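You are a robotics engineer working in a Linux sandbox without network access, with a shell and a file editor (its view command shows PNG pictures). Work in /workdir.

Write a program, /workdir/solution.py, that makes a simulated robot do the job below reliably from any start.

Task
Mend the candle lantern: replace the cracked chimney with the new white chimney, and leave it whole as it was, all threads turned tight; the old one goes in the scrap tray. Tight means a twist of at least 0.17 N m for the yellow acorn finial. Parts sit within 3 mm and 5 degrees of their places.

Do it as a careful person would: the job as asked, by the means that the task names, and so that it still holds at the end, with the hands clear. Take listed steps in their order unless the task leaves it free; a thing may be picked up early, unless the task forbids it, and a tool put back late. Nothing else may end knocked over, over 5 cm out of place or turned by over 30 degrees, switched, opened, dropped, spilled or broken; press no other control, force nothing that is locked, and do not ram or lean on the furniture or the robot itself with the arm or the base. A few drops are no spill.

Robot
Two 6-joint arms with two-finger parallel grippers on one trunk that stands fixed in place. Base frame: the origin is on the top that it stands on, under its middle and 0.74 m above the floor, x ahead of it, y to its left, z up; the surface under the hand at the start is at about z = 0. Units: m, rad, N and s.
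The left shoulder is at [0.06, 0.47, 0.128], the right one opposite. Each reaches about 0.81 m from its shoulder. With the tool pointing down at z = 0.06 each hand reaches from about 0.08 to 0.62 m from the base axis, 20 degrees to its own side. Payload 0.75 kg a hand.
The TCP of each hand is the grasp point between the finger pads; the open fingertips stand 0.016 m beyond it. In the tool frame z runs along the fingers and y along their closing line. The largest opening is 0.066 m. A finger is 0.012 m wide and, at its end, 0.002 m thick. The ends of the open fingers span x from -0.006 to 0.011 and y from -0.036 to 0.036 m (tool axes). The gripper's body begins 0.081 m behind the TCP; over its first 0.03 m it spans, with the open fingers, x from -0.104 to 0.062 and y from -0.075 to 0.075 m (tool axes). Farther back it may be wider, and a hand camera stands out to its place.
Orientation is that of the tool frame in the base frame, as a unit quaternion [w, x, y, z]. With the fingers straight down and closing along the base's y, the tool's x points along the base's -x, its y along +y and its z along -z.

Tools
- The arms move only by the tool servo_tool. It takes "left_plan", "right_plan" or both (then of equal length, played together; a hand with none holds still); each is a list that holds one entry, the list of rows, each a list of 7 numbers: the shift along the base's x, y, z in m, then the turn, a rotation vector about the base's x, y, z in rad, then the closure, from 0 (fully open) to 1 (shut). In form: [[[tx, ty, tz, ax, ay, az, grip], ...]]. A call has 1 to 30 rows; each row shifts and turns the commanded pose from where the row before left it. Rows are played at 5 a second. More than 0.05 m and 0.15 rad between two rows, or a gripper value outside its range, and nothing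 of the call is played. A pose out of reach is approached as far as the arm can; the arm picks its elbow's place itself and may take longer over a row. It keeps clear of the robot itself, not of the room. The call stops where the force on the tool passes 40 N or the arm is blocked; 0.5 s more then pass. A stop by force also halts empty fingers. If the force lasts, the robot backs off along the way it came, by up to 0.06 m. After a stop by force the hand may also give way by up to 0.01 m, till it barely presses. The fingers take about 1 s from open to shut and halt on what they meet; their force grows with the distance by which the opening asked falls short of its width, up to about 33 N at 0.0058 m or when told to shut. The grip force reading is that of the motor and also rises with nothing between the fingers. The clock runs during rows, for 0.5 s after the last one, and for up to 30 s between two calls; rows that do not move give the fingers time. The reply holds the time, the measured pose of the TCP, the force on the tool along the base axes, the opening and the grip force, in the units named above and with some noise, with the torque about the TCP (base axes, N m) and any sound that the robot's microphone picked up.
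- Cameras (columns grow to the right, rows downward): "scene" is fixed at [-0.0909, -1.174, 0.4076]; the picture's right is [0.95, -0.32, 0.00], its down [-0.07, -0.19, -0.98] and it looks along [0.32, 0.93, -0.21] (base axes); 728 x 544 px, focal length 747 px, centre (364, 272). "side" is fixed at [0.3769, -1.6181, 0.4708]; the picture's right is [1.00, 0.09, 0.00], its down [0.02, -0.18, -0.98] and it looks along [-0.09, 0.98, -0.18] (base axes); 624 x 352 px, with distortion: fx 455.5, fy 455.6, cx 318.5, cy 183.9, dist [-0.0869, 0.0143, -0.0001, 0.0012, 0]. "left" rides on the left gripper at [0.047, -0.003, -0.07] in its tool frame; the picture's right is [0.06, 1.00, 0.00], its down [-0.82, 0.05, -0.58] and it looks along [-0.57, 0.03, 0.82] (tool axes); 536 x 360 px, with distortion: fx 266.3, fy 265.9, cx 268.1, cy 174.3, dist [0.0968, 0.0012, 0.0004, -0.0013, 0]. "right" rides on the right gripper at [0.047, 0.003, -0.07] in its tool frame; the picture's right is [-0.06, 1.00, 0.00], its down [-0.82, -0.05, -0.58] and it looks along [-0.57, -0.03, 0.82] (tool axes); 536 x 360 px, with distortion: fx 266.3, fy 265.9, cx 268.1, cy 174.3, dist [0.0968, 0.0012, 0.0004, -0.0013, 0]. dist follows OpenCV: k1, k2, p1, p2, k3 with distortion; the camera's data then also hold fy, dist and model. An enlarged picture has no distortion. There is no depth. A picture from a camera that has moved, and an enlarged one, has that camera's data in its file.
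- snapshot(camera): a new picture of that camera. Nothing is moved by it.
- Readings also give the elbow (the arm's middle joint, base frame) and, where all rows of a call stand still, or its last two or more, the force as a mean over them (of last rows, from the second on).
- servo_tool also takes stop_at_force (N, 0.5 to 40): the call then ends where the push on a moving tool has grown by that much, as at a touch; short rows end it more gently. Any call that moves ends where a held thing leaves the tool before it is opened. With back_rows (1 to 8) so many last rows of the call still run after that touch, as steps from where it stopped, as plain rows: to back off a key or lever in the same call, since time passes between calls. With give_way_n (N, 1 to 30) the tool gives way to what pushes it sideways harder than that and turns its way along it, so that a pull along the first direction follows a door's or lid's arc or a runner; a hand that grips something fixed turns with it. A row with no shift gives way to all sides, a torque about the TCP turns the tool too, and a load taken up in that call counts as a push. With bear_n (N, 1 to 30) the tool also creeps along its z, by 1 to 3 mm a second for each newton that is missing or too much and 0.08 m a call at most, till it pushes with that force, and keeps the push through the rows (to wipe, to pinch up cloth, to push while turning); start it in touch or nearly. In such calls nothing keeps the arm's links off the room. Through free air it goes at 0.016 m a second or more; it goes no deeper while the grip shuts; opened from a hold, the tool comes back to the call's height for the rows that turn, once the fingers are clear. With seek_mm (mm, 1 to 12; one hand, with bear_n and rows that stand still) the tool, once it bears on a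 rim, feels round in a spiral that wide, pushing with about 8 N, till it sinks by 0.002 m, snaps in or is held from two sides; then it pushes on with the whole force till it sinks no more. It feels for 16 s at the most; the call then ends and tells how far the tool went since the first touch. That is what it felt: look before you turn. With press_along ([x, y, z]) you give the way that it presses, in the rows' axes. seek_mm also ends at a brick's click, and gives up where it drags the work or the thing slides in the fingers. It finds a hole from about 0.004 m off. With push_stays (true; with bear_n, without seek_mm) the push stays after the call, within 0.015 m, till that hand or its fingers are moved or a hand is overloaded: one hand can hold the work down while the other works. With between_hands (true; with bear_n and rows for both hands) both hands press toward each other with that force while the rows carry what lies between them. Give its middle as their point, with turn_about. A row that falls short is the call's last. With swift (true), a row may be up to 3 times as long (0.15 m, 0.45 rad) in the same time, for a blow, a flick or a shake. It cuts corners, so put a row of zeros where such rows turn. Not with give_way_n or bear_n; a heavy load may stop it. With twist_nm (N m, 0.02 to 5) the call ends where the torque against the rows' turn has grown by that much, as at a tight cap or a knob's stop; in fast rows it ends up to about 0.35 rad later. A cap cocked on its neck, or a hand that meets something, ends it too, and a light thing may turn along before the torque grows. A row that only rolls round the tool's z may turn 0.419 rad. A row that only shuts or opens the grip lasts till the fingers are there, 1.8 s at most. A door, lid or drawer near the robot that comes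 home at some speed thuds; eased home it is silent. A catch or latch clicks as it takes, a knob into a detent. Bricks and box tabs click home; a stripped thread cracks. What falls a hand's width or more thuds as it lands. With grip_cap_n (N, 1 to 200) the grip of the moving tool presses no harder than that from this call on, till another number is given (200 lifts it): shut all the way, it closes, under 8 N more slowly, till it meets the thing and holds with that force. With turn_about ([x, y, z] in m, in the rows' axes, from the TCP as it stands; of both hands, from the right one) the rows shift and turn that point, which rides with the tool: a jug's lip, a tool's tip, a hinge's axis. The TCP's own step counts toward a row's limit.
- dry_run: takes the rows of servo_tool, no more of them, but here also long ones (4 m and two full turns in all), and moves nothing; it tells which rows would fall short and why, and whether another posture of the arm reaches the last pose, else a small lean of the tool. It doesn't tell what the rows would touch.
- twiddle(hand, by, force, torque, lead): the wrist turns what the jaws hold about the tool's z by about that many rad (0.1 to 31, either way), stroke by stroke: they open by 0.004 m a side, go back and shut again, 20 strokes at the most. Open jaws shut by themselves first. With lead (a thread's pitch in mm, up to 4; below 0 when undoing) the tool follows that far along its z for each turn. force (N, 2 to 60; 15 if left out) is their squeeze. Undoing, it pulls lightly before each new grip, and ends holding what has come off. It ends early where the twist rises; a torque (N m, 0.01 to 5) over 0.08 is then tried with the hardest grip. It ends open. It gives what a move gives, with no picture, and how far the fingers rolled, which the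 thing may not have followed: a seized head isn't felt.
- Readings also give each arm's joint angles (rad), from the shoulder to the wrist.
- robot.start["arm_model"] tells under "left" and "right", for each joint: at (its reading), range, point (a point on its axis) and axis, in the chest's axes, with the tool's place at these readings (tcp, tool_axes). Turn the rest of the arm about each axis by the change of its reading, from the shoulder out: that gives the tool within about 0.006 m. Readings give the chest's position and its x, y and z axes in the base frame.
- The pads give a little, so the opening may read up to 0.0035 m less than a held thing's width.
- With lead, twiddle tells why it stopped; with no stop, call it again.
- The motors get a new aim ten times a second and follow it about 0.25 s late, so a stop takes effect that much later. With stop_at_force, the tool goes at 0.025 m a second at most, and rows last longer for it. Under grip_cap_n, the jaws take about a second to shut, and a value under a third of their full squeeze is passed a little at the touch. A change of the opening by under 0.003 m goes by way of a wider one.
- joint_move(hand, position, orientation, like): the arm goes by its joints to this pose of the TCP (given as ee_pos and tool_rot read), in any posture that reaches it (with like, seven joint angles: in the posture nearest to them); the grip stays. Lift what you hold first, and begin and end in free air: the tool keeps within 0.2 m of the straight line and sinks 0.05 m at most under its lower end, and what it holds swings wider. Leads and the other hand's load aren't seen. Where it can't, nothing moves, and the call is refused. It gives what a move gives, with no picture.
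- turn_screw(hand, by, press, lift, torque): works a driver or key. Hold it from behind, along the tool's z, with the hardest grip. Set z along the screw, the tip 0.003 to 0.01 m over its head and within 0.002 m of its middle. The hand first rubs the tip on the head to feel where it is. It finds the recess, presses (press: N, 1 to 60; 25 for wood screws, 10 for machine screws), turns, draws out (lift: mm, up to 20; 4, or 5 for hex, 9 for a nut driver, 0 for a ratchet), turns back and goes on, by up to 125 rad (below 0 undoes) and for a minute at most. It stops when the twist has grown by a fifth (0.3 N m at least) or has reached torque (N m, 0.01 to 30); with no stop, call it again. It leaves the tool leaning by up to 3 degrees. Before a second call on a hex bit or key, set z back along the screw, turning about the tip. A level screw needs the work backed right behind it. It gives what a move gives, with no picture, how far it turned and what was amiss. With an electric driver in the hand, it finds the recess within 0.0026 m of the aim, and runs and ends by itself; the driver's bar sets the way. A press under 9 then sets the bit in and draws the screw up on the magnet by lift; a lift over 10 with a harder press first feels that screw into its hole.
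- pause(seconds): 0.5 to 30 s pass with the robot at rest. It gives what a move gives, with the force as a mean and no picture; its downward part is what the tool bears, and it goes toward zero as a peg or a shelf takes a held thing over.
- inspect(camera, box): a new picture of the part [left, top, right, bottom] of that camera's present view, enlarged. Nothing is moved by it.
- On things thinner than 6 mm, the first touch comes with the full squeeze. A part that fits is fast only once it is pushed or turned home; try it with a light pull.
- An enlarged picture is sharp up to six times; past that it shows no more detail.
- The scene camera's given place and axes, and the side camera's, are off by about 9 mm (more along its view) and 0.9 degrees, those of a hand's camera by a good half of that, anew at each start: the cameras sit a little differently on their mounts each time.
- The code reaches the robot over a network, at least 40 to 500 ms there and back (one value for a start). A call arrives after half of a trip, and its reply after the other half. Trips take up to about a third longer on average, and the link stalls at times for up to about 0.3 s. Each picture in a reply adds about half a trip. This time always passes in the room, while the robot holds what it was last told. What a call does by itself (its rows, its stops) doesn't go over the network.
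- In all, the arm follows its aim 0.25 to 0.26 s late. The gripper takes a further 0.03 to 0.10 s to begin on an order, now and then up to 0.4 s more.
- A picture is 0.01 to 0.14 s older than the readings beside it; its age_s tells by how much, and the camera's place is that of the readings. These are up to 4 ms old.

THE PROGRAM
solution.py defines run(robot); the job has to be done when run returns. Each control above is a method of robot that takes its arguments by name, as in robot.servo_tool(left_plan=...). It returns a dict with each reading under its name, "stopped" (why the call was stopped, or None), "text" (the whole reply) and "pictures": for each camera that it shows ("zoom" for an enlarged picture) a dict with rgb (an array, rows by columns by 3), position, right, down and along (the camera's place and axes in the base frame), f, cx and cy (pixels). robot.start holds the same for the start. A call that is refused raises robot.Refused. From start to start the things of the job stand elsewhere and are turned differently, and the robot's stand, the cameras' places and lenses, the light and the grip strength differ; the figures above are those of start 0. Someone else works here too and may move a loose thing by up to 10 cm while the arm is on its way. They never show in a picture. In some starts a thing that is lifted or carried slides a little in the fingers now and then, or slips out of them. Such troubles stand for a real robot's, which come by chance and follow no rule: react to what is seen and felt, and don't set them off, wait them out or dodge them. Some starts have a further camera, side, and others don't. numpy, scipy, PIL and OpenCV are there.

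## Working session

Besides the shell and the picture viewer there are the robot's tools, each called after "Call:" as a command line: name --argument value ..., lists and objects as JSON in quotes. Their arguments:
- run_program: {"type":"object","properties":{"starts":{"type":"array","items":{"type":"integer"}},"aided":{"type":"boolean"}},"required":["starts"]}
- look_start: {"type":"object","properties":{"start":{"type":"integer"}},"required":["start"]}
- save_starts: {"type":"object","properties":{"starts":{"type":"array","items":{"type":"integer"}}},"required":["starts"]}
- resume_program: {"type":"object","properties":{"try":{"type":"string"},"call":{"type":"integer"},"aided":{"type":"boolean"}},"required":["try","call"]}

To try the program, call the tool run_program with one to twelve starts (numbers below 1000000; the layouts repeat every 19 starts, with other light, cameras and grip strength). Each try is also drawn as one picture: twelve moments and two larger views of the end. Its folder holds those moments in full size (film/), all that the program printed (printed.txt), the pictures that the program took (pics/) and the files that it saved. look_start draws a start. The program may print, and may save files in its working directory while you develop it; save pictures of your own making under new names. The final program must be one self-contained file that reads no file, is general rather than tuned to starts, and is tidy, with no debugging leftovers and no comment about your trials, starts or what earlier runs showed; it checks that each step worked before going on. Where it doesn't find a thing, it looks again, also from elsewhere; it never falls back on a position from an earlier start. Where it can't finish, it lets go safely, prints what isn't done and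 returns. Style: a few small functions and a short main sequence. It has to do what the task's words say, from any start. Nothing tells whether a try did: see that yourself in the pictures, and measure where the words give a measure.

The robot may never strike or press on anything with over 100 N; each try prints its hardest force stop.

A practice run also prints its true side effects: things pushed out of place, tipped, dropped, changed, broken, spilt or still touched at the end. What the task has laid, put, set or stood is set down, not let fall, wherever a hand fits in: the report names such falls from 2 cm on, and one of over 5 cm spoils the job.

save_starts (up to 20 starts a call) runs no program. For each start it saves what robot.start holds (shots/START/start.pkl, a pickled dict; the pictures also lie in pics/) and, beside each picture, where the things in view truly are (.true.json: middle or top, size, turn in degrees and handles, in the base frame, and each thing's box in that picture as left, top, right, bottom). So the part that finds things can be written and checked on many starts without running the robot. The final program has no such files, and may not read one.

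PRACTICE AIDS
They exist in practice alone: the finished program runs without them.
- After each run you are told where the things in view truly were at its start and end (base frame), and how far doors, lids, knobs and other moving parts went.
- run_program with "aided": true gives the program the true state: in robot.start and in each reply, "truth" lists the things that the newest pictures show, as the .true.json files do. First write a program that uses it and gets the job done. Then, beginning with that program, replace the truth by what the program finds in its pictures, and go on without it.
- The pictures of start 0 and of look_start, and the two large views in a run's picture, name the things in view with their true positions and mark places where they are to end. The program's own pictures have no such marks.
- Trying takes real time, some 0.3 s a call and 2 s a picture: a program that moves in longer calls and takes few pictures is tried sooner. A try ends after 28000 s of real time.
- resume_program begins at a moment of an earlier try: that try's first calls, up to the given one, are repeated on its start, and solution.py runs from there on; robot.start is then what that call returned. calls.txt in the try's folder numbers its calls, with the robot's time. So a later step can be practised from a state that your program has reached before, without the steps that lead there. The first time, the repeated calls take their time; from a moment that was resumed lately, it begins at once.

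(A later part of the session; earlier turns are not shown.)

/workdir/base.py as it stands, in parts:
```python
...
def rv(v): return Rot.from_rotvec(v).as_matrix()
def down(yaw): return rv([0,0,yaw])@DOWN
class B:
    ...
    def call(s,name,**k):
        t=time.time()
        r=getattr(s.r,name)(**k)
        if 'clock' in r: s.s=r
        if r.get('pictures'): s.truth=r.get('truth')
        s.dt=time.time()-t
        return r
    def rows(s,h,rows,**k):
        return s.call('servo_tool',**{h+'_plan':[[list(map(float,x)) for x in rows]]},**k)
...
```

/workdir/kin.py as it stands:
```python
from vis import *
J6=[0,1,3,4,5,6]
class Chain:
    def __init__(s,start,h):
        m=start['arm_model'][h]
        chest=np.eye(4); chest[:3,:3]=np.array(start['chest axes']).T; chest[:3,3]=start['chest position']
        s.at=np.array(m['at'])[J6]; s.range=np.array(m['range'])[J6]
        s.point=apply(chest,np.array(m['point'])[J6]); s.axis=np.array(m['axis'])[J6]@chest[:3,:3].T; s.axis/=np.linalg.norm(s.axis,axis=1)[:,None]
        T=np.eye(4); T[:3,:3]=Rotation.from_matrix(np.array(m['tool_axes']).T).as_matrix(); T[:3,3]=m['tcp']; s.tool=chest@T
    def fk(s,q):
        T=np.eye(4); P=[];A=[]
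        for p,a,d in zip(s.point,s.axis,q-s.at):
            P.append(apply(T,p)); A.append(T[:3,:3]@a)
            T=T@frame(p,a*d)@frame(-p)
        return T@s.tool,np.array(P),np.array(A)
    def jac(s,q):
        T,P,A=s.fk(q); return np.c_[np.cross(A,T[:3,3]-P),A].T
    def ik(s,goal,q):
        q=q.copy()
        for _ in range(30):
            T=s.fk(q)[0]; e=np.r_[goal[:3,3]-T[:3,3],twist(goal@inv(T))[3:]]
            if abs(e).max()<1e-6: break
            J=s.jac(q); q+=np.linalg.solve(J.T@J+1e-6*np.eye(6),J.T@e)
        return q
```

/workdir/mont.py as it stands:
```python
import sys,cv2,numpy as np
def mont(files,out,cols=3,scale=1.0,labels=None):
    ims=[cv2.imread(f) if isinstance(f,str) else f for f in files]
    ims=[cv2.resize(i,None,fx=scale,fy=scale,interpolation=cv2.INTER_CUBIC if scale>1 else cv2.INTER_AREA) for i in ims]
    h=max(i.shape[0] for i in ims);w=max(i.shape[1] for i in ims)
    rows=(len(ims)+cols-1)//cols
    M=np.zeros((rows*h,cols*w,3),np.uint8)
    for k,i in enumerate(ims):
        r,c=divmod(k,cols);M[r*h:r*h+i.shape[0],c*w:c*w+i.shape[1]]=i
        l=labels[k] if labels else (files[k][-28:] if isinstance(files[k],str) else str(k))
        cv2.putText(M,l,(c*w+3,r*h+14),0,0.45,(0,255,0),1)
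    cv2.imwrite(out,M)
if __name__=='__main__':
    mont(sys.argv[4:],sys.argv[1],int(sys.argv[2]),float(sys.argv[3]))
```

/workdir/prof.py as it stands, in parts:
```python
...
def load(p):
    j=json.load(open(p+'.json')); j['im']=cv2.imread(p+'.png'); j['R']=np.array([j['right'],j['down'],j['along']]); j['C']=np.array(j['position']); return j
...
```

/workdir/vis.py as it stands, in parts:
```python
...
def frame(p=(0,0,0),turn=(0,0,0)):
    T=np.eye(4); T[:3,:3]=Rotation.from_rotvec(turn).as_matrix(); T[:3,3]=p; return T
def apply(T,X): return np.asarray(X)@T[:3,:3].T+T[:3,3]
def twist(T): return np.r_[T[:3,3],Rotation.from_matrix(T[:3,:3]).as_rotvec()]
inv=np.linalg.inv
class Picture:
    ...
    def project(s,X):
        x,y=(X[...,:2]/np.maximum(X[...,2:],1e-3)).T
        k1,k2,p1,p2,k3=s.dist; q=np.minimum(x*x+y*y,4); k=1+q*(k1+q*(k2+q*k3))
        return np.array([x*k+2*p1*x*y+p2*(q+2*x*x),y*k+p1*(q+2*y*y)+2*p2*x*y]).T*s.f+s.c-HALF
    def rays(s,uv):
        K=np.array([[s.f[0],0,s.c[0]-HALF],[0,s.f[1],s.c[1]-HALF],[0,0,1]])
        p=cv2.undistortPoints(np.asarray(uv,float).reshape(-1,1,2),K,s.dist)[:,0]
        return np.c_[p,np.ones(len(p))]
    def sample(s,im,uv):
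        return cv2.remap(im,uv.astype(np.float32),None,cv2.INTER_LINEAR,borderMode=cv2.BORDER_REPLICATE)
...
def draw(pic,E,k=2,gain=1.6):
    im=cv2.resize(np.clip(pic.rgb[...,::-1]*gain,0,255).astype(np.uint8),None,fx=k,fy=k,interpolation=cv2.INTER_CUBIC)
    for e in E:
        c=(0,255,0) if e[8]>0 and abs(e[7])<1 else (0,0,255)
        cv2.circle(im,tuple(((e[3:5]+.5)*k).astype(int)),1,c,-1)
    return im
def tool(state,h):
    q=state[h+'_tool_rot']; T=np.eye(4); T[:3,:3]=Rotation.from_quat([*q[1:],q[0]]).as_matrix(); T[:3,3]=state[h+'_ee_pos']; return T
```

View /workdir/v/a.png

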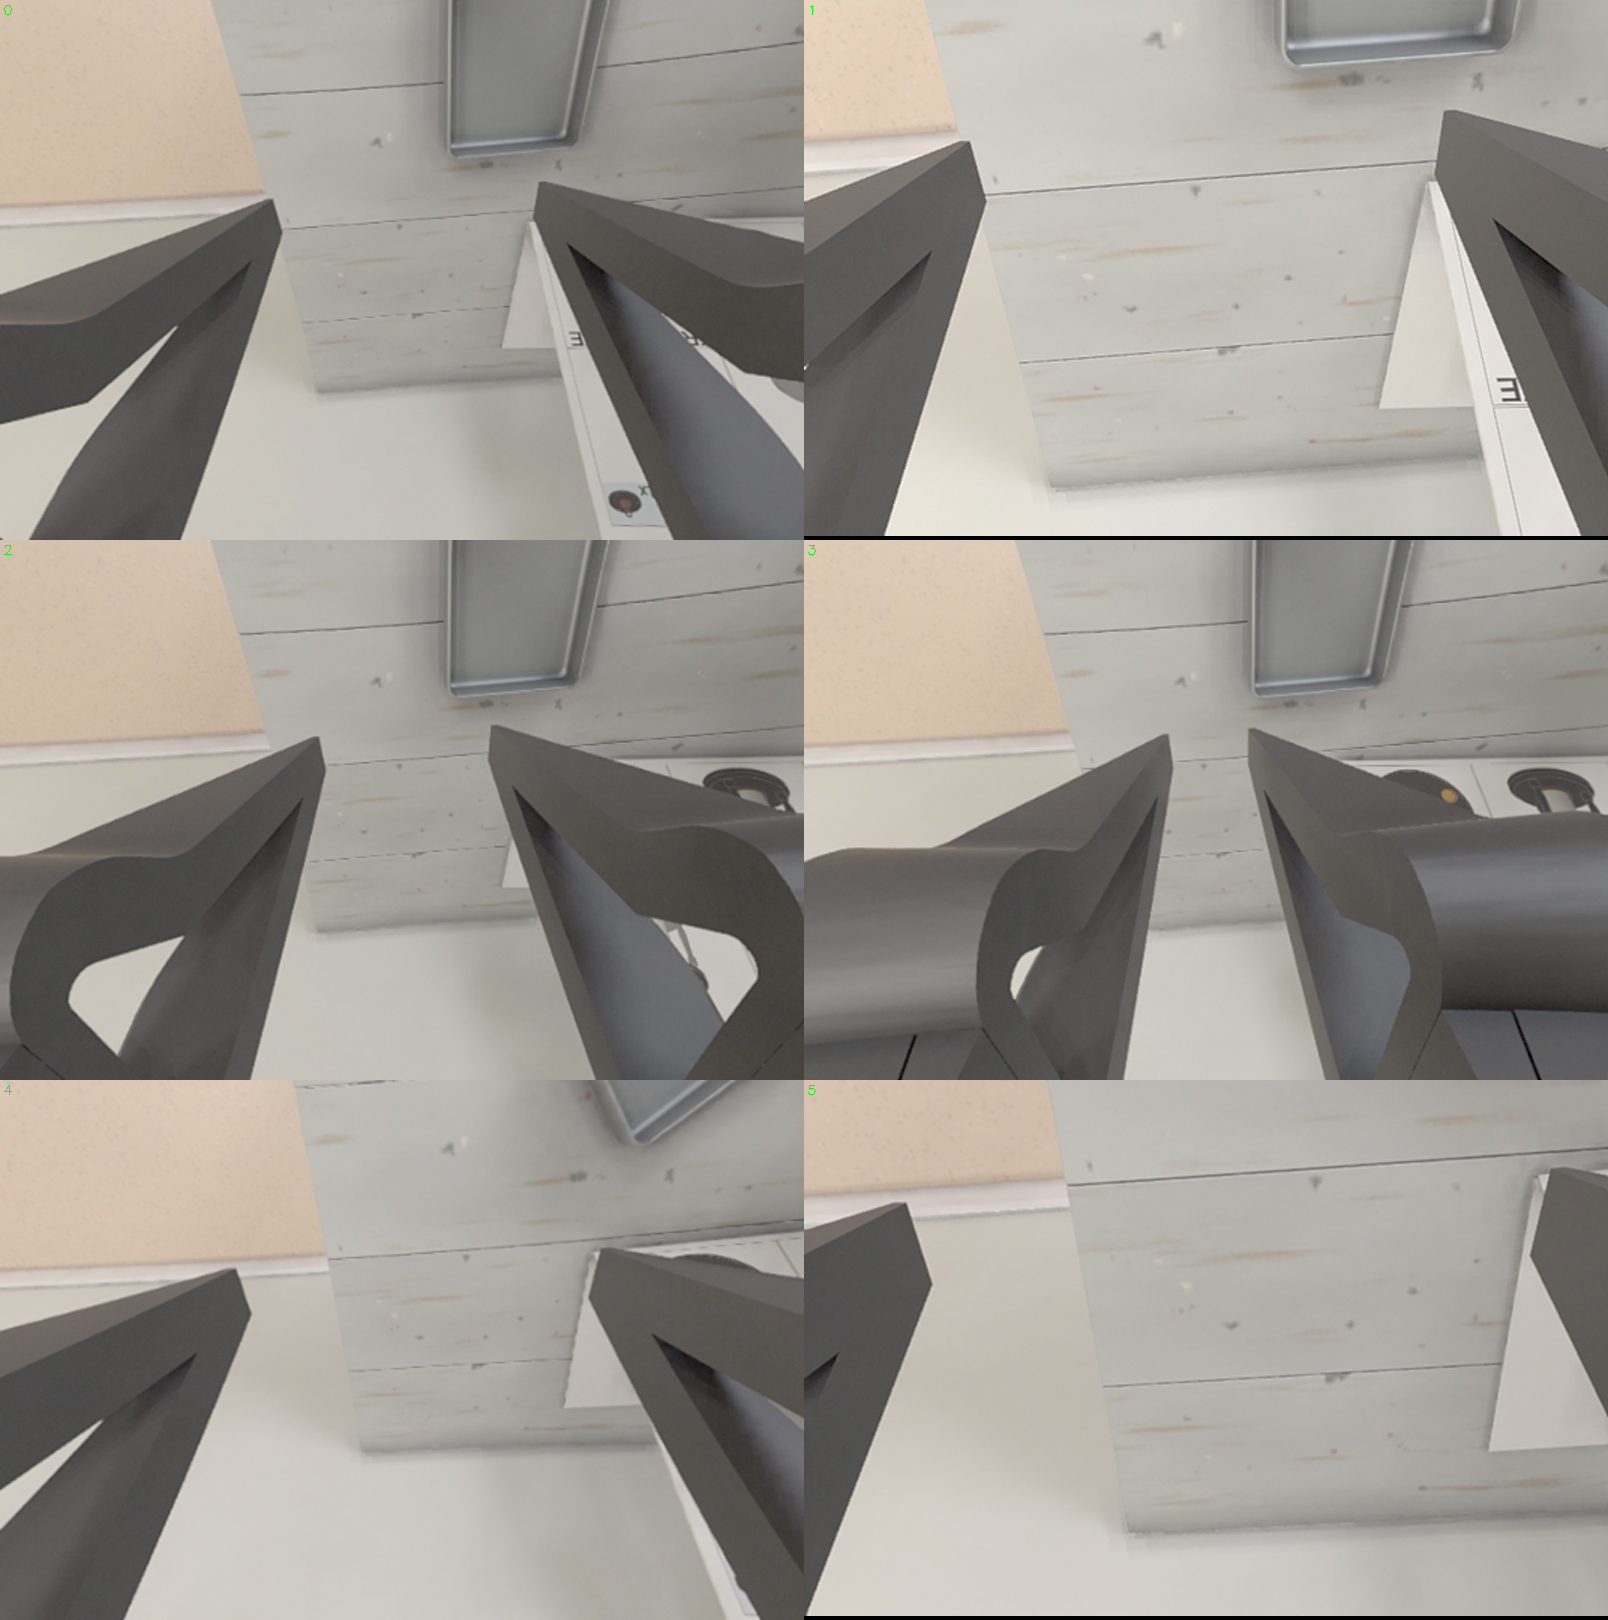

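```bash
cd /workdir; cat > t4.py <<'E'
import pickle
from kin import *
from mont import mont
from scipy.optimize import least_squares
D=pickle.load(open('cal.pkl','rb'))
H=[]
for n in (2,6,11,13):
  st=pickle.load(open(f'shots/{n}/start.pkl','rb')); log=pickle.load(open(f'runs/004_start{n}/log.pkl','rb'))
  for h in('left','right'):
    ch=Chain(st,h); d=[x for x in D if x['n']==n and x['h']==h and x['q']>.6]
    for x in d: x['qq']=ch.ik(x['Tt'],np.array(x['st'][h+'_joint angles'])[J6])
    pics=[(Picture(l['pic']),l['state'][h+'_grip_width']) for l in log if l['tag']=='finger' and l['cam']==h]
    H.append(dict(n=n,h=h,ch=ch,d=d,pics=pics,mount=np.mean([inv(x['Tt'])@x['read'] for x in d],0)))
def kres(a,p):
    r=[]
    for x in a['d']:
        cam=frame(p[12:15])@a['ch'].fk(x['qq']+p[:6])[0]@frame(p[6:9],p[9:12])@inv(x['Tt'])@x['read']
        r.append(twist(inv(x['cam']@inv(x['read'])@x['Tt'])@cam@inv(x['read'])@x['Tt'])/np.r_[[5e-4]*3,[.003]*3])
    return np.r_[np.ravel(r),p/np.r_[[.04]*6,[.01]*3,[.01]*3,[.0004]*3]]
for a in H:
    s=least_squares(lambda p:kres(a,p),np.zeros(15),x_scale=.01); a['m0']=s.x[6:12]; a['m']=s.x[6:12].copy()
    a['W']=np.linalg.cholesky(inv(inv(s.jac.T@s.jac)[6:12,6:12])).T
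g=np.array([6,-6,16,0,2,24,12,-18.])  # xa xb zt y0 thick xn yn xf
def lines(g,w,s):
    xa,xb,zt,y0,th,xn,yn,xf=g/1e3; y=w/2+y0
    return np.array([[[xa,y+th,zt],[xn,y+yn,-.03]],[[xa,y,zt],[xb,y,zt]],[[xb,y,zt],[xf,y,-.03]]])*[1,s,1]
for reach in (14,10,6,4,3,2):
    obs=[]; ims=[]
    for k,a in enumerate(H):
        T=inv(frame(a['m'][:3],a['m'][3:])@a['mount'])
        for pic,w in a['pics']:
          EE=[]
          for s in(1,-1):
            for li,(A,B) in enumerate(lines(g,w,s)):
                u=np.linspace(.2,.8,6) if li==1 else np.linspace(.03,.75 if li==0 else 1,25)
                Q=A+u[:,None]*(B-A); uv=pic.project(apply(T,Q)); t=pic.project(apply(T,Q+1e-3*(B-A)))-uv; t/=np.linalg.norm(t,axis=1)[:,None]
                n=np.c_[t[:,1],-t[:,0]]*s*(1 if li==0 else -1)
                d=np.arange(-reach-2,reach+2.01,.5); v=pic.sample(pic.ch['dark'],uv[:,None]+n[:,None]*d[:,None]); gg=v[:,:-4]-v[:,4:]; x=d[2:-2]
                j=gg[:,1:-1].argmax(1)+1; i=np.arange(len(j)); A_,B_,C_=gg[i,j-1],gg[i,j],gg[i,j+1]; off=x[j]+.25*(A_-C_)/np.minimum(A_-2*B_+C_,-1e-6)
                ok=(B_>20)&(B_>=A_)&(B_>=C_)&(uv>3).all(1)&(uv<[532,356]).all(1)
                if ok.any(): obs.append((k,w,s,li,pic.rays((uv+n*off[:,None])[ok])))
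                EE.append(np.c_[Q,uv,n,off,ok,0*off])
          if k in(1,3): ims.append(draw(pic,np.vstack(EE),1))
    def res(p):
        r=[]; Ts=[inv(frame(p[8+6*k:11+6*k],p[11+6*k:14+6*k])@a['mount']) for k,a in enumerate(H)]
        for k,w,s,li,R in obs:
            A,B=apply(Ts[k],lines(p[:8]*1e3,w,s)[li]); N=np.cross(A,B); r.append(R@N/np.linalg.norm(N[:2])*266)
        for k,a in enumerate(H): r.append(a['W']@(p[8+6*k:14+6*k]-a['m0'])*.5)
        return np.concatenate(r)
    s=least_squares(res,np.r_[g/1e3,np.concatenate([a['m'] for a in H])],x_scale=.001,loss='soft_l1',f_scale=reach/4,max_nfev=8)
    g=s.x[:8]*1e3
    for k,a in enumerate(H): a['m']=s.x[8+6*k:14+6*k]
    print(reach,g.round(2),np.median(abs(s.fun)))
for a in H: print(a['n'],a['h'],(a['m'][:3]*1e3).round(1),np.degrees(a['m'][3:]).round(2),'kin',(a['m0'][:3]*1e3).round(1),np.degrees(a['m0'][3:]).round(2))
mont(ims,'v/a.png',3)
E
python3 t4.py
```

```text
14 [  7.6   -3.76  19.88   1.79  -0.48  19.09  17.12 -12.16] 0.5105526790430743
10 [  7.57  -4.39  21.36   2.04  -2.03  18.71  18.21 -11.6 ] 0.4292214828872244
6 [  7.84  -4.27  21.05   1.97  -2.61  18.62  18.62 -11.43] 0.39519020373732106
4 [  7.96  -4.    20.6    1.84  -2.44  18.56  18.97 -11.16] 0.35722685739162274
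3 [  8.08  -3.76  20.09   1.71  -2.18  18.54  19.15 -10.93] 0.3127788138698912
2 [  8.17  -3.69  19.7    1.67  -1.97  18.55  19.24 -10.84] 0.2758276614488243
2 left [-4.3  3.9  8.6] [-0.14 -0.28 -1.07] kin [-5.3  3.9  7.4] [-0.05 -0.17 -0.01]
2 right [ 5.8 -0.3 -7.6] [-0.35 -0.13  0.33] kin [ 6.2 -1.9 -7.8] [-0.34 -0.21 -0.05]
6 left [-6.   0.4  6.1] [-0.05 -0.05  0.21] kin [-5.8 -0.7  7.6] [-0.04 -0.05 -0.04]
6 right [-7.3 -2.9 15.8] [0.66 0.   0.16] kin [-8.2 -4.5 15.3] [ 0.47 -0.02  0.01]
11 left [-0.1 -2.5  3.3] [-0.19 -0.32 -0.04] kin [ 0.5 -2.3  2.8] [-0.26 -0.36  0.11]
11 right [-2.2 -0.9 -5.7] [-0.18 -0.01  0.28] kin [-2.5  0.2 -5.5] [-0.3   0.13  0.15]
13 left [ 0.3  2.8 -4.4] [-0.28  0.18 -0.36] kin [ 0.9  3.  -3.9] [-0.28  0.13  0.12]
13 right [ 2.6  3.9 -7.7] [-0.15 -0.28 -0.03] kin [ 2.   5.1 -7.1] [ 0.34 -0.27 -0.18]
```

```bash
cd /workdir; sed -e 's/^g=np.array.*/g=np.array([8,-4,16,0.5,1.5,19,17,-11.,0])/; s/xa,xb,zt,y0,th,xn,yn,xf=/xa,xb,zt,y0,th,xn,yn,xf,yf=/; s/\[xf,y,-.03\]/[xf,y+yf,-.03]/; s/8+6\*k/9+6*k/g; s/11+6\*k/12+6*k/g; s/14+6\*k/15+6*k/g; s/p\[:8\]/p[:9]/; s/s.x\[:8\]/s.x[:9]/; s/max_nfev=8/max_nfev=40/; s/(14,10,6,4,3,2)/(20,14,10,6,4,3,2,2)/' t4.py > t5.py; time python3 t5.py
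```

```text
20 [  8.96  -0.77  15.05  -0.     2.81  18.38  21.33 -16.74   4.31] 0.28241291604463736
14 [  9.01  -0.65  14.8   -0.06   2.83  18.38  21.2  -16.87   4.53] 0.20285185911241188
10 [  9.15  -0.72  14.78  -0.05   2.27  18.3   21.43 -16.87   4.54] 0.17537384970339648
6 [  9.23  -0.67  14.69  -0.07   2.03  18.37  21.29 -16.84   4.56] 0.14580033411916365
4 [  9.25  -0.64  14.63  -0.09   2.03  18.37  21.38 -16.78   4.56] 0.1347250293278307
3 [  9.25  -0.64  14.64  -0.08   2.01  18.38  21.37 -16.76   4.54] 0.13436093246677272
2 [  9.28  -0.62  14.62  -0.08   1.96  18.39  21.38 -16.72   4.54] 0.13350341922686962
2 [  9.28  -0.62  14.62  -0.08   1.96  18.39  21.38 -16.72   4.53] 0.13060883625154876
2 left [-4.2  3.9  8.5] [-0.28 -0.24 -1.13] kin [-5.3  3.9  7.4] [-0.05 -0.17 -0.01]
2 right [ 5.8 -0.2 -7.6] [-0.08 -0.2   0.43] kin [ 6.2 -1.9 -7.8] [-0.34 -0.21 -0.05]
6 left [-6.   0.4  6. ] [-0.12  0.05  0.18] kin [-5.8 -0.7  7.6] [-0.04 -0.05 -0.04]
6 right [-7.1 -2.9 15.2] [ 0.87 -0.09  0.19] kin [-8.2 -4.5 15.3] [ 0.47 -0.02  0.01]
11 left [-0.1 -2.5  3.3] [-0.47 -0.28 -0.16] kin [ 0.5 -2.3  2.8] [-0.26 -0.36  0.11]
11 right [-2.3 -0.9 -5.4] [-0.06  0.02  0.29] kin [-2.5  0.2 -5.5] [-0.3   0.13  0.15]
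13 left [ 0.3  2.8 -4.6] [-0.4   0.22 -0.4 ] kin [ 0.9  3.  -3.9] [-0.28  0.13  0.12]
13 right [ 2.5  4.  -7.5] [ 0.4  -0.31  0.15] kin [ 2.   5.1 -7.1] [ 0.34 -0.27 -0.18]
real	0m49.834s
user	0m51.802s
sys	0m0.560s
```

View /workdir/v/a.png

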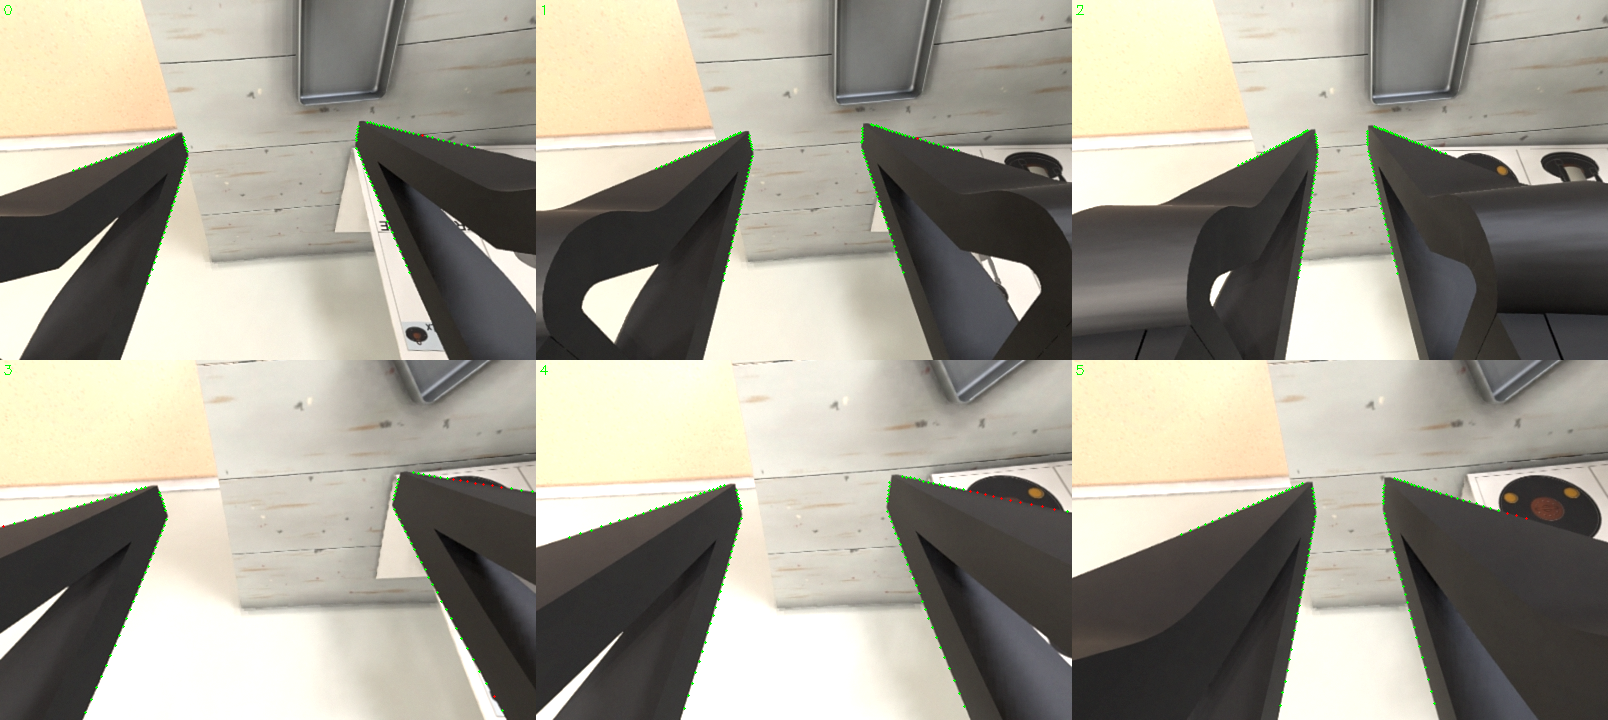

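```bash
cd /workdir; cat base.py - > solution.py <<'E'
def run(robot):
    b=B(robot); rng=np.random.default_rng(1); h='right'; out=[]
    for p in ([.3,-.3,.22],[.42,-.42,.28],[.5,-.3,.2]):
        R=down(np.arctan2(p[1]+.47,p[0]-.06)); q=Rot.from_matrix(R).as_quat()
        r=b.call('joint_move',hand=h,position=p,orientation=[float(q[3]),*map(float,q[:3])])
        P=np.array(p,float); out.append((P.copy(),R.copy(),r,'jm'))
        for i in range(40):
            if i%4==0:
                d=rng.normal(size=3)*.002; w=rng.normal(size=3)*.012
                d-=(P-p)*.1
            k=[1,1,.3,.3][i%4]
            r=b.rows(h,[[*d*k,*w*k,0],[0]*7,[0]*7]); P+=d*k; R=rv(w*k)@R
            out.append((P.copy(),R.copy(),r,'s'))
    for o in out: o[2].pop('truth',None)
    pickle.dump(out,open('fr.pkl','wb'))
E
```

```text
(no output)
```

Call:
run_program --starts '[3]' --aided true

```text
start 3: the program ran to its end; ended at 154 s after 123 calls; force stops 0; side effects: none; picture: runs/005_start3/film.png
truly, at the start (base frame, m): black candle lantern middle [0.224, 0.008, 0.084], turned -80.0 degrees; white chimney middle [0.38, 0.114, 0.062], turned 176.0 degrees; round lantern roof middle [0.224, 0.008, 0.189], turned -80.0 degrees; yellow acorn finial middle [0.285, 0.02, 0.175], turned -80.0 degrees; yellow acorn finial middle [0.184, 0.056, 0.175], turned -80.0 degrees; yellow acorn finial middle [0.203, -0.05, 0.175], turned -80.0 degrees; cracked chimney middle [0.224, 0.008, 0.086], turned -80.0 degrees; scrap tray top [0.325, -0.29, 0.004], turned -90.0 degrees; black dowel leg middle [0.301, 0.564, 0.048], turned -90.0 degrees; red drilled plinth middle [0.335, 0.4, 0.02], turned -90.0 degrees; woolly sheep body middle [0.405, 0.595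, 0.03], turned -90.0 degrees; finished sample sheep middle [0.565, 0.42, 0.097], turned -102.0 degrees; black dowel leg middle [0.301, 0.616, 0.048], turned -90.0 degrees; black dowel leg middle [0.249, 0.564, 0.048], turned -90.0 degrees; scrap tray middle [0.325, -0.29, 0.015], turned -90.0 degrees; black dowel leg middle [0.249, 0.616, 0.048], turned -90.0 degrees
truly, at the end (base frame, m): black candle lantern middle [0.224, 0.008, 0.084], turned -80.0 degrees; white chimney middle [0.38, 0.114, 0.062], turned 176.0 degrees; round lantern roof middle [0.224, 0.008, 0.189], turned -80.0 degrees; yellow acorn finial middle [0.285, 0.02, 0.175], turned -80.0 degrees; yellow acorn finial middle [0.184, 0.056, 0.175], turned -80.0 degrees; yellow acorn finial middle [0.203, -0.05, 0.175], turned -80.0 degrees; cracked chimney middle [0.224, 0.008, 0.086], turned -80.0 degrees; scrap tray top [0.325, -0.29, 0.004], turned -90.0 degrees; scrap tray middle [0.325, -0.29, 0.015], turned -90.0 degrees; black dowel leg middle [0.301, 0.564, 0.048], turned -90.0 degrees; red drilled plinth middle [0.335, 0.4, 0.02], turned -90.0 degrees; woolly sheep body middle [0.405, 0.595, 0.03], turned -90.0 degrees; finished sample sheep middle [0.565, 0.42, 0.097], turned -102.0 degrees; black dowel leg middle [0.301, 0.616, 0.048], turned -90.0 degrees; black dowel leg middle [0.249, 0.564, 0.048], turned -90.0 degrees; black dowel leg middle [0.249, 0.616, 0.048], turned -90.0 degrees
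```

```bash
cd /workdir; python3 -c "import matplotlib" ; cat > plot.py <<'E'
import numpy as np,cv2
def plot(series,w=500,h=200,title='',scatter=False):
    im=np.full((h,w,3),255,np.uint8); cols=[(255,0,0),(0,0,255),(0,150,0),(0,0,0),(200,0,200)]
    xs=np.concatenate([s[0] for s in series]); ys=np.concatenate([s[1] for s in series])
    f=lambda x,y:np.c_[5+(x-xs.min())/(np.ptp(xs)+1e-12)*(w-10),h-5-(y-ys.min())/(np.ptp(ys)+1e-12)*(h-25)].astype(np.int32)
    for (x,y),c in zip(series,cols):
        P=f(np.asarray(x),np.asarray(y))
        if not scatter: cv2.polylines(im,[P],False,c,1)
        for p in P: cv2.circle(im,tuple(p),2,c,-1)
    cv2.putText(im,f'{title} y[{ys.min():.3g},{ys.max():.3g}] x[{xs.min():.3g},{xs.max():.3g}]',(30,14),0,.45,(0,0,0),1); cv2.rectangle(im,(0,0),(w-1,h-1),(0,0,0))
    return im
E
cat > t6.py <<'E'
import pickle
from kin import *
from plot import *
from mont import mont
o=pickle.load(open('runs/005_start3/fr.pkl','rb')); st=pickle.load(open('shots/3/start.pkl','rb')); h='right'; ch=Chain(st,h)
QC=[];Q=[];TAU=[]
for P,R,r,k in o:
    q=ch.ik(tool(r,h),np.array(r[h+'_joint angles'])[J6]); G=np.eye(4);G[:3,:3]=R;G[:3,3]=P
    QC.append(ch.ik(G,q));Q.append(q);TAU.append(ch.jac(q).T@np.r_[r[h+'_contact_force'],r[h+'_wrist_torque']])
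    if k=='jm': print((tool(r,h)[:3,3]-P)*1e3,(QC[-1]-q)*1e3,r['text'][:80])
QC,Q,TAU=map(np.array,(QC,Q,TAU))
ims=[]
for j in range(6):
    x=np.arange(41)
    for s in (0,82): ims.append(plot([(x,(QC[s:s+41,j]-QC[s,j])*1e3),(x,(Q[s:s+41,j]-QC[s,j])*1e3)],title=f'j{j}'))
    ims.append(plot([((QC-Q)[s:s+41,j]*1e3,TAU[s:s+41,j]) for s in(0,41,82)],title='tau vs err',scatter=True))
    c=np.polyfit((QC-Q)[:,j],TAU[:,j],1); print(j,c,np.std(np.polyval(c,(QC-Q)[:,j])-TAU[:,j])/abs(c[0])*1e3)
mont(ims,'v/a.png',3)
E
python3 t6.py
```

```text
[ 0.8  1.3 -5.6] [ -2.6049 -20.9261   1.8868   0.8582  -4.3601  -5.1824] clock: 1.6
left_ee_pos: [0.3967, 0.4709, 0.3027]
left_tool_rot: [-0.007, 0.0, 1.
[-1.6 -0.4 -5.5] [  2.0878  -0.6093 -17.9237  -2.9462   4.6864   5.7756] clock: 53.0
left_ee_pos: [0.3972, 0.4711, 0.3028]
left_tool_rot: [-0.008, 0.0, 1
[-3.6 -0.2 -7.1] [ -2.9757  -4.616  -16.6286   1.4183  -3.4547  -3.4773] clock: 104.2
left_ee_pos: [0.3973, 0.4712, 0.3026]
left_tool_rot: [-0.009, 0.0, 
0 [-17.1908  -0.0057] 12.235113006258507
1 [15.573   0.3914] 27.856418040821133
2 [-223.355    -1.8474] 4.656315845298989
3 [-7.8429 -0.0005] 14.250320687577295
4 [109.2272  -0.1418] 9.879908550860863
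5 [-1.4748  0.0009] 15.840751682523996Traceback (most recent call last):
  File "<string>", line 1, in <module>
    import matplotlib
ModuleNotFoundError: No module named 'matplotlib'
```

View /workdir/v/a.png

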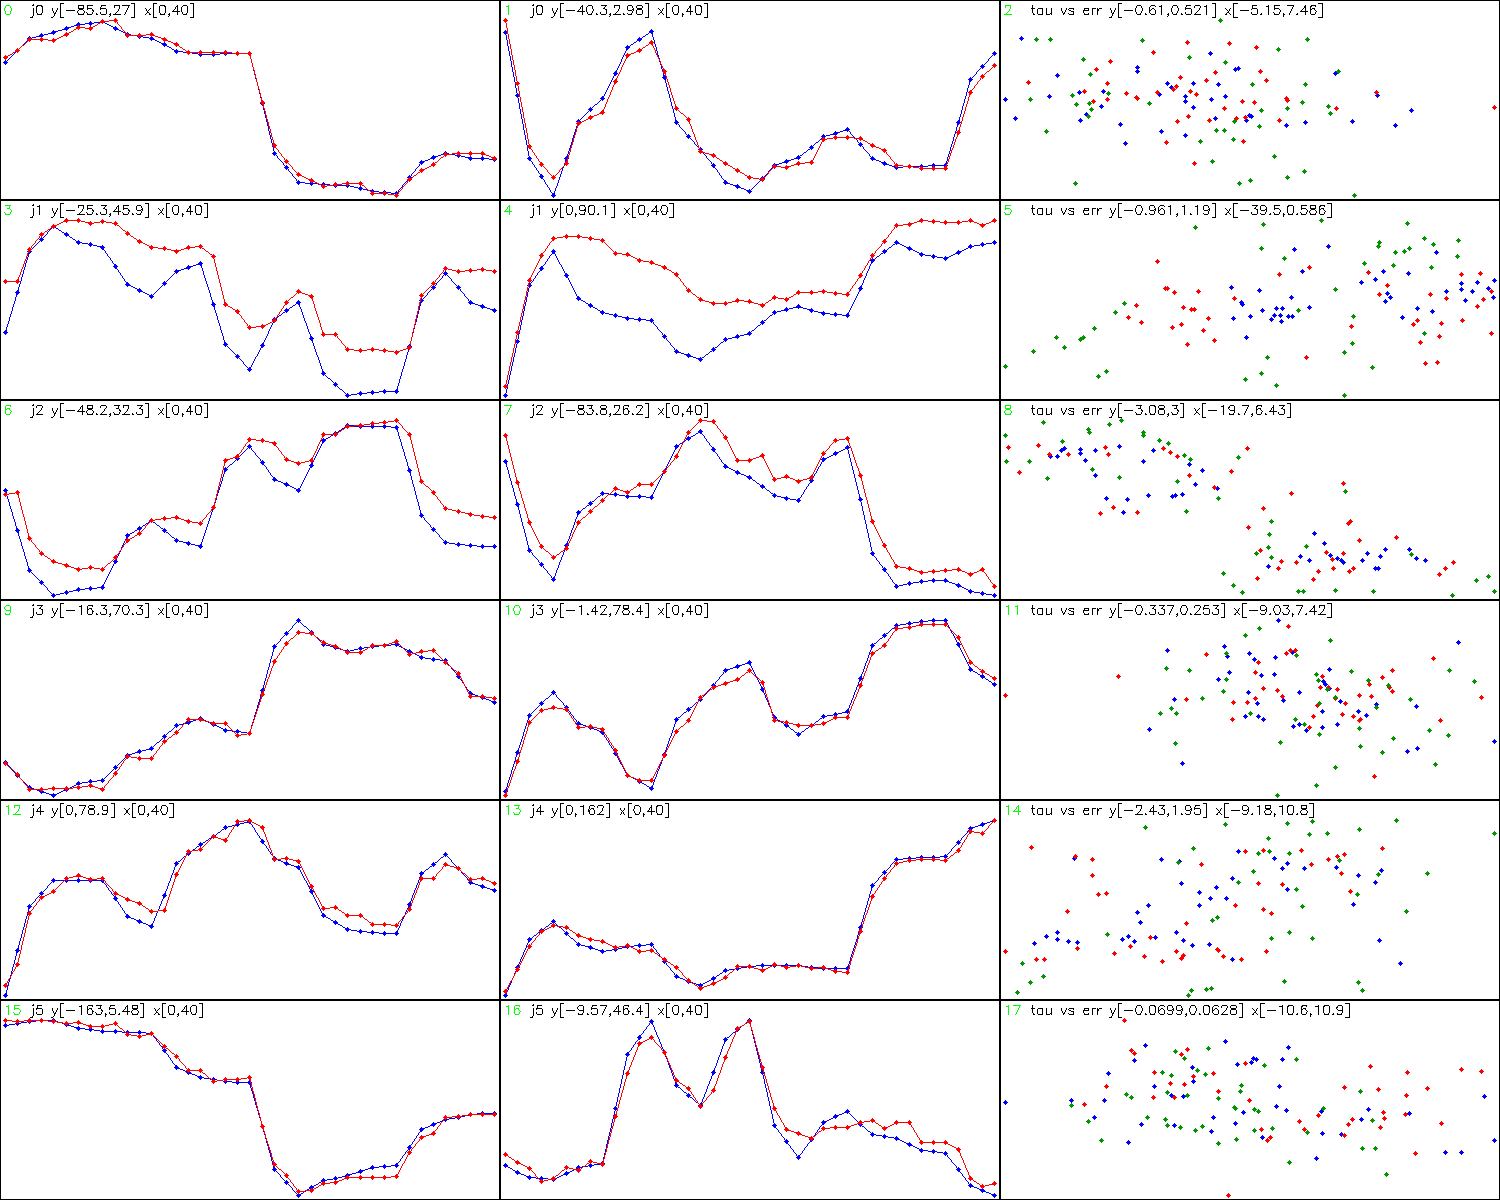

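```bash
cd /workdir; sed -i "s/    q=ch.ik(tool(r,h),np.array(r\[h+'_joint angles'\])\[J6\]);/    q=np.array(r[h+'_joint angles'])[J6];/" t6.py; cat >> t6.py <<'E'
print((Q[:16]*1e3).round()); print(((QC-Q)[:16]*1e3).round(1))
e=np.array([np.r_[(ch.fk(q)[0]-tool(r,h))[:3,3]*1e3,twist(ch.fk(q)[0]@inv(tool(r,h)))[3:]*1e3] for q,(_,_,r,_) in zip(Q,o)]); print(e.mean(0),e.std(0))
E
python3 t6.py | tail -40
```

```text
left_tool_rot: [-0.009, 0.0, 
0 [-22.0413  -0.0092] 9.416365879320475
1 [15.5344  0.3825] 27.954151984066613
2 [-223.5503   -2.0382] 4.649701565283316
3 [-4.8374 -0.0041] 23.37165738743842
4 [106.6199  -0.1651] 10.178152679564672
5 [-1.5511  0.0011] 15.042282174041002
[[ 618. -194. 1831.    0. 1527.    3.]
 [ 623. -194. 1831.   -7. 1538.    3.]
 [ 630. -180. 1810.  -12. 1562.    3.]
 [ 630. -175. 1803.  -12. 1567.    3.]
 [ 630. -169. 1798.  -12. 1573.    3.]
 [ 635. -169. 1796.  -12. 1576.    2.]
 [ 639. -168. 1796.  -12. 1576.    2.]
 [ 639. -169. 1796.  -12. 1578.    0.]
 [ 642. -169. 1796.  -12. 1578.    0.]
 [ 642. -169. 1799.   -5. 1571.   -2.]
 [ 634. -175. 1810.    3. 1566.  -10.]
 [ 634. -176. 1812.    3. 1566.  -10.]
 [ 634. -178. 1817.    3. 1562.  -10.]
 [ 632. -180. 1819.    9. 1564.  -19.]
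 [ 627. -180. 1819.   14. 1580.  -31.]
 [ 623. -180. 1819.   19. 1588.  -44.]]
[[ -1.8 -19.6   0.3  -0.1  -2.5  -3.8]
 [  0.7  -3.  -18.2   0.5   6.4  -1.4]
 [  1.1  -0.4 -15.7  -0.7   2.3   0.7]
 [  3.2  -0.5 -14.3  -2.5   3.3   1.2]
 [  5.4  -1.5 -14.9  -4.3   3.4   1.7]
 [  2.9  -4.7 -11.6  -1.5   0.3  -1.4]
 [  1.5  -8.8 -10.2   1.4   0.3  -5.5]
 [  2.3  -8.8  -9.9   2.2  -1.7  -4.7]
 [  0.1  -9.7  -9.5   3.1  -1.7  -5.9]
 [ -3.9 -17.4  -0.5   2.1  -2.8  -4.6]
 [  0.1 -19.1   0.4   0.2  -5.9   2.7]
 [ -1.1 -20.4   1.9   2.   -8.4   2.4]
 [ -2.3 -20.7   0.5   3.8  -6.8   2.2]
 [ -4.6 -13.7  -6.2   3.6   5.6  -5.3]
 [ -3.7  -8.6 -10.8   4.1   3.9  -9.6]
 [ -0.9  -7.1 -12.2   0.7   0.2  -1.4]]
[-0.1652 -0.019  -0.034   0.0412  0.1439  0.2439] [0.2136 0.2692 0.3122 1.0495 1.3764 1.1531]
```

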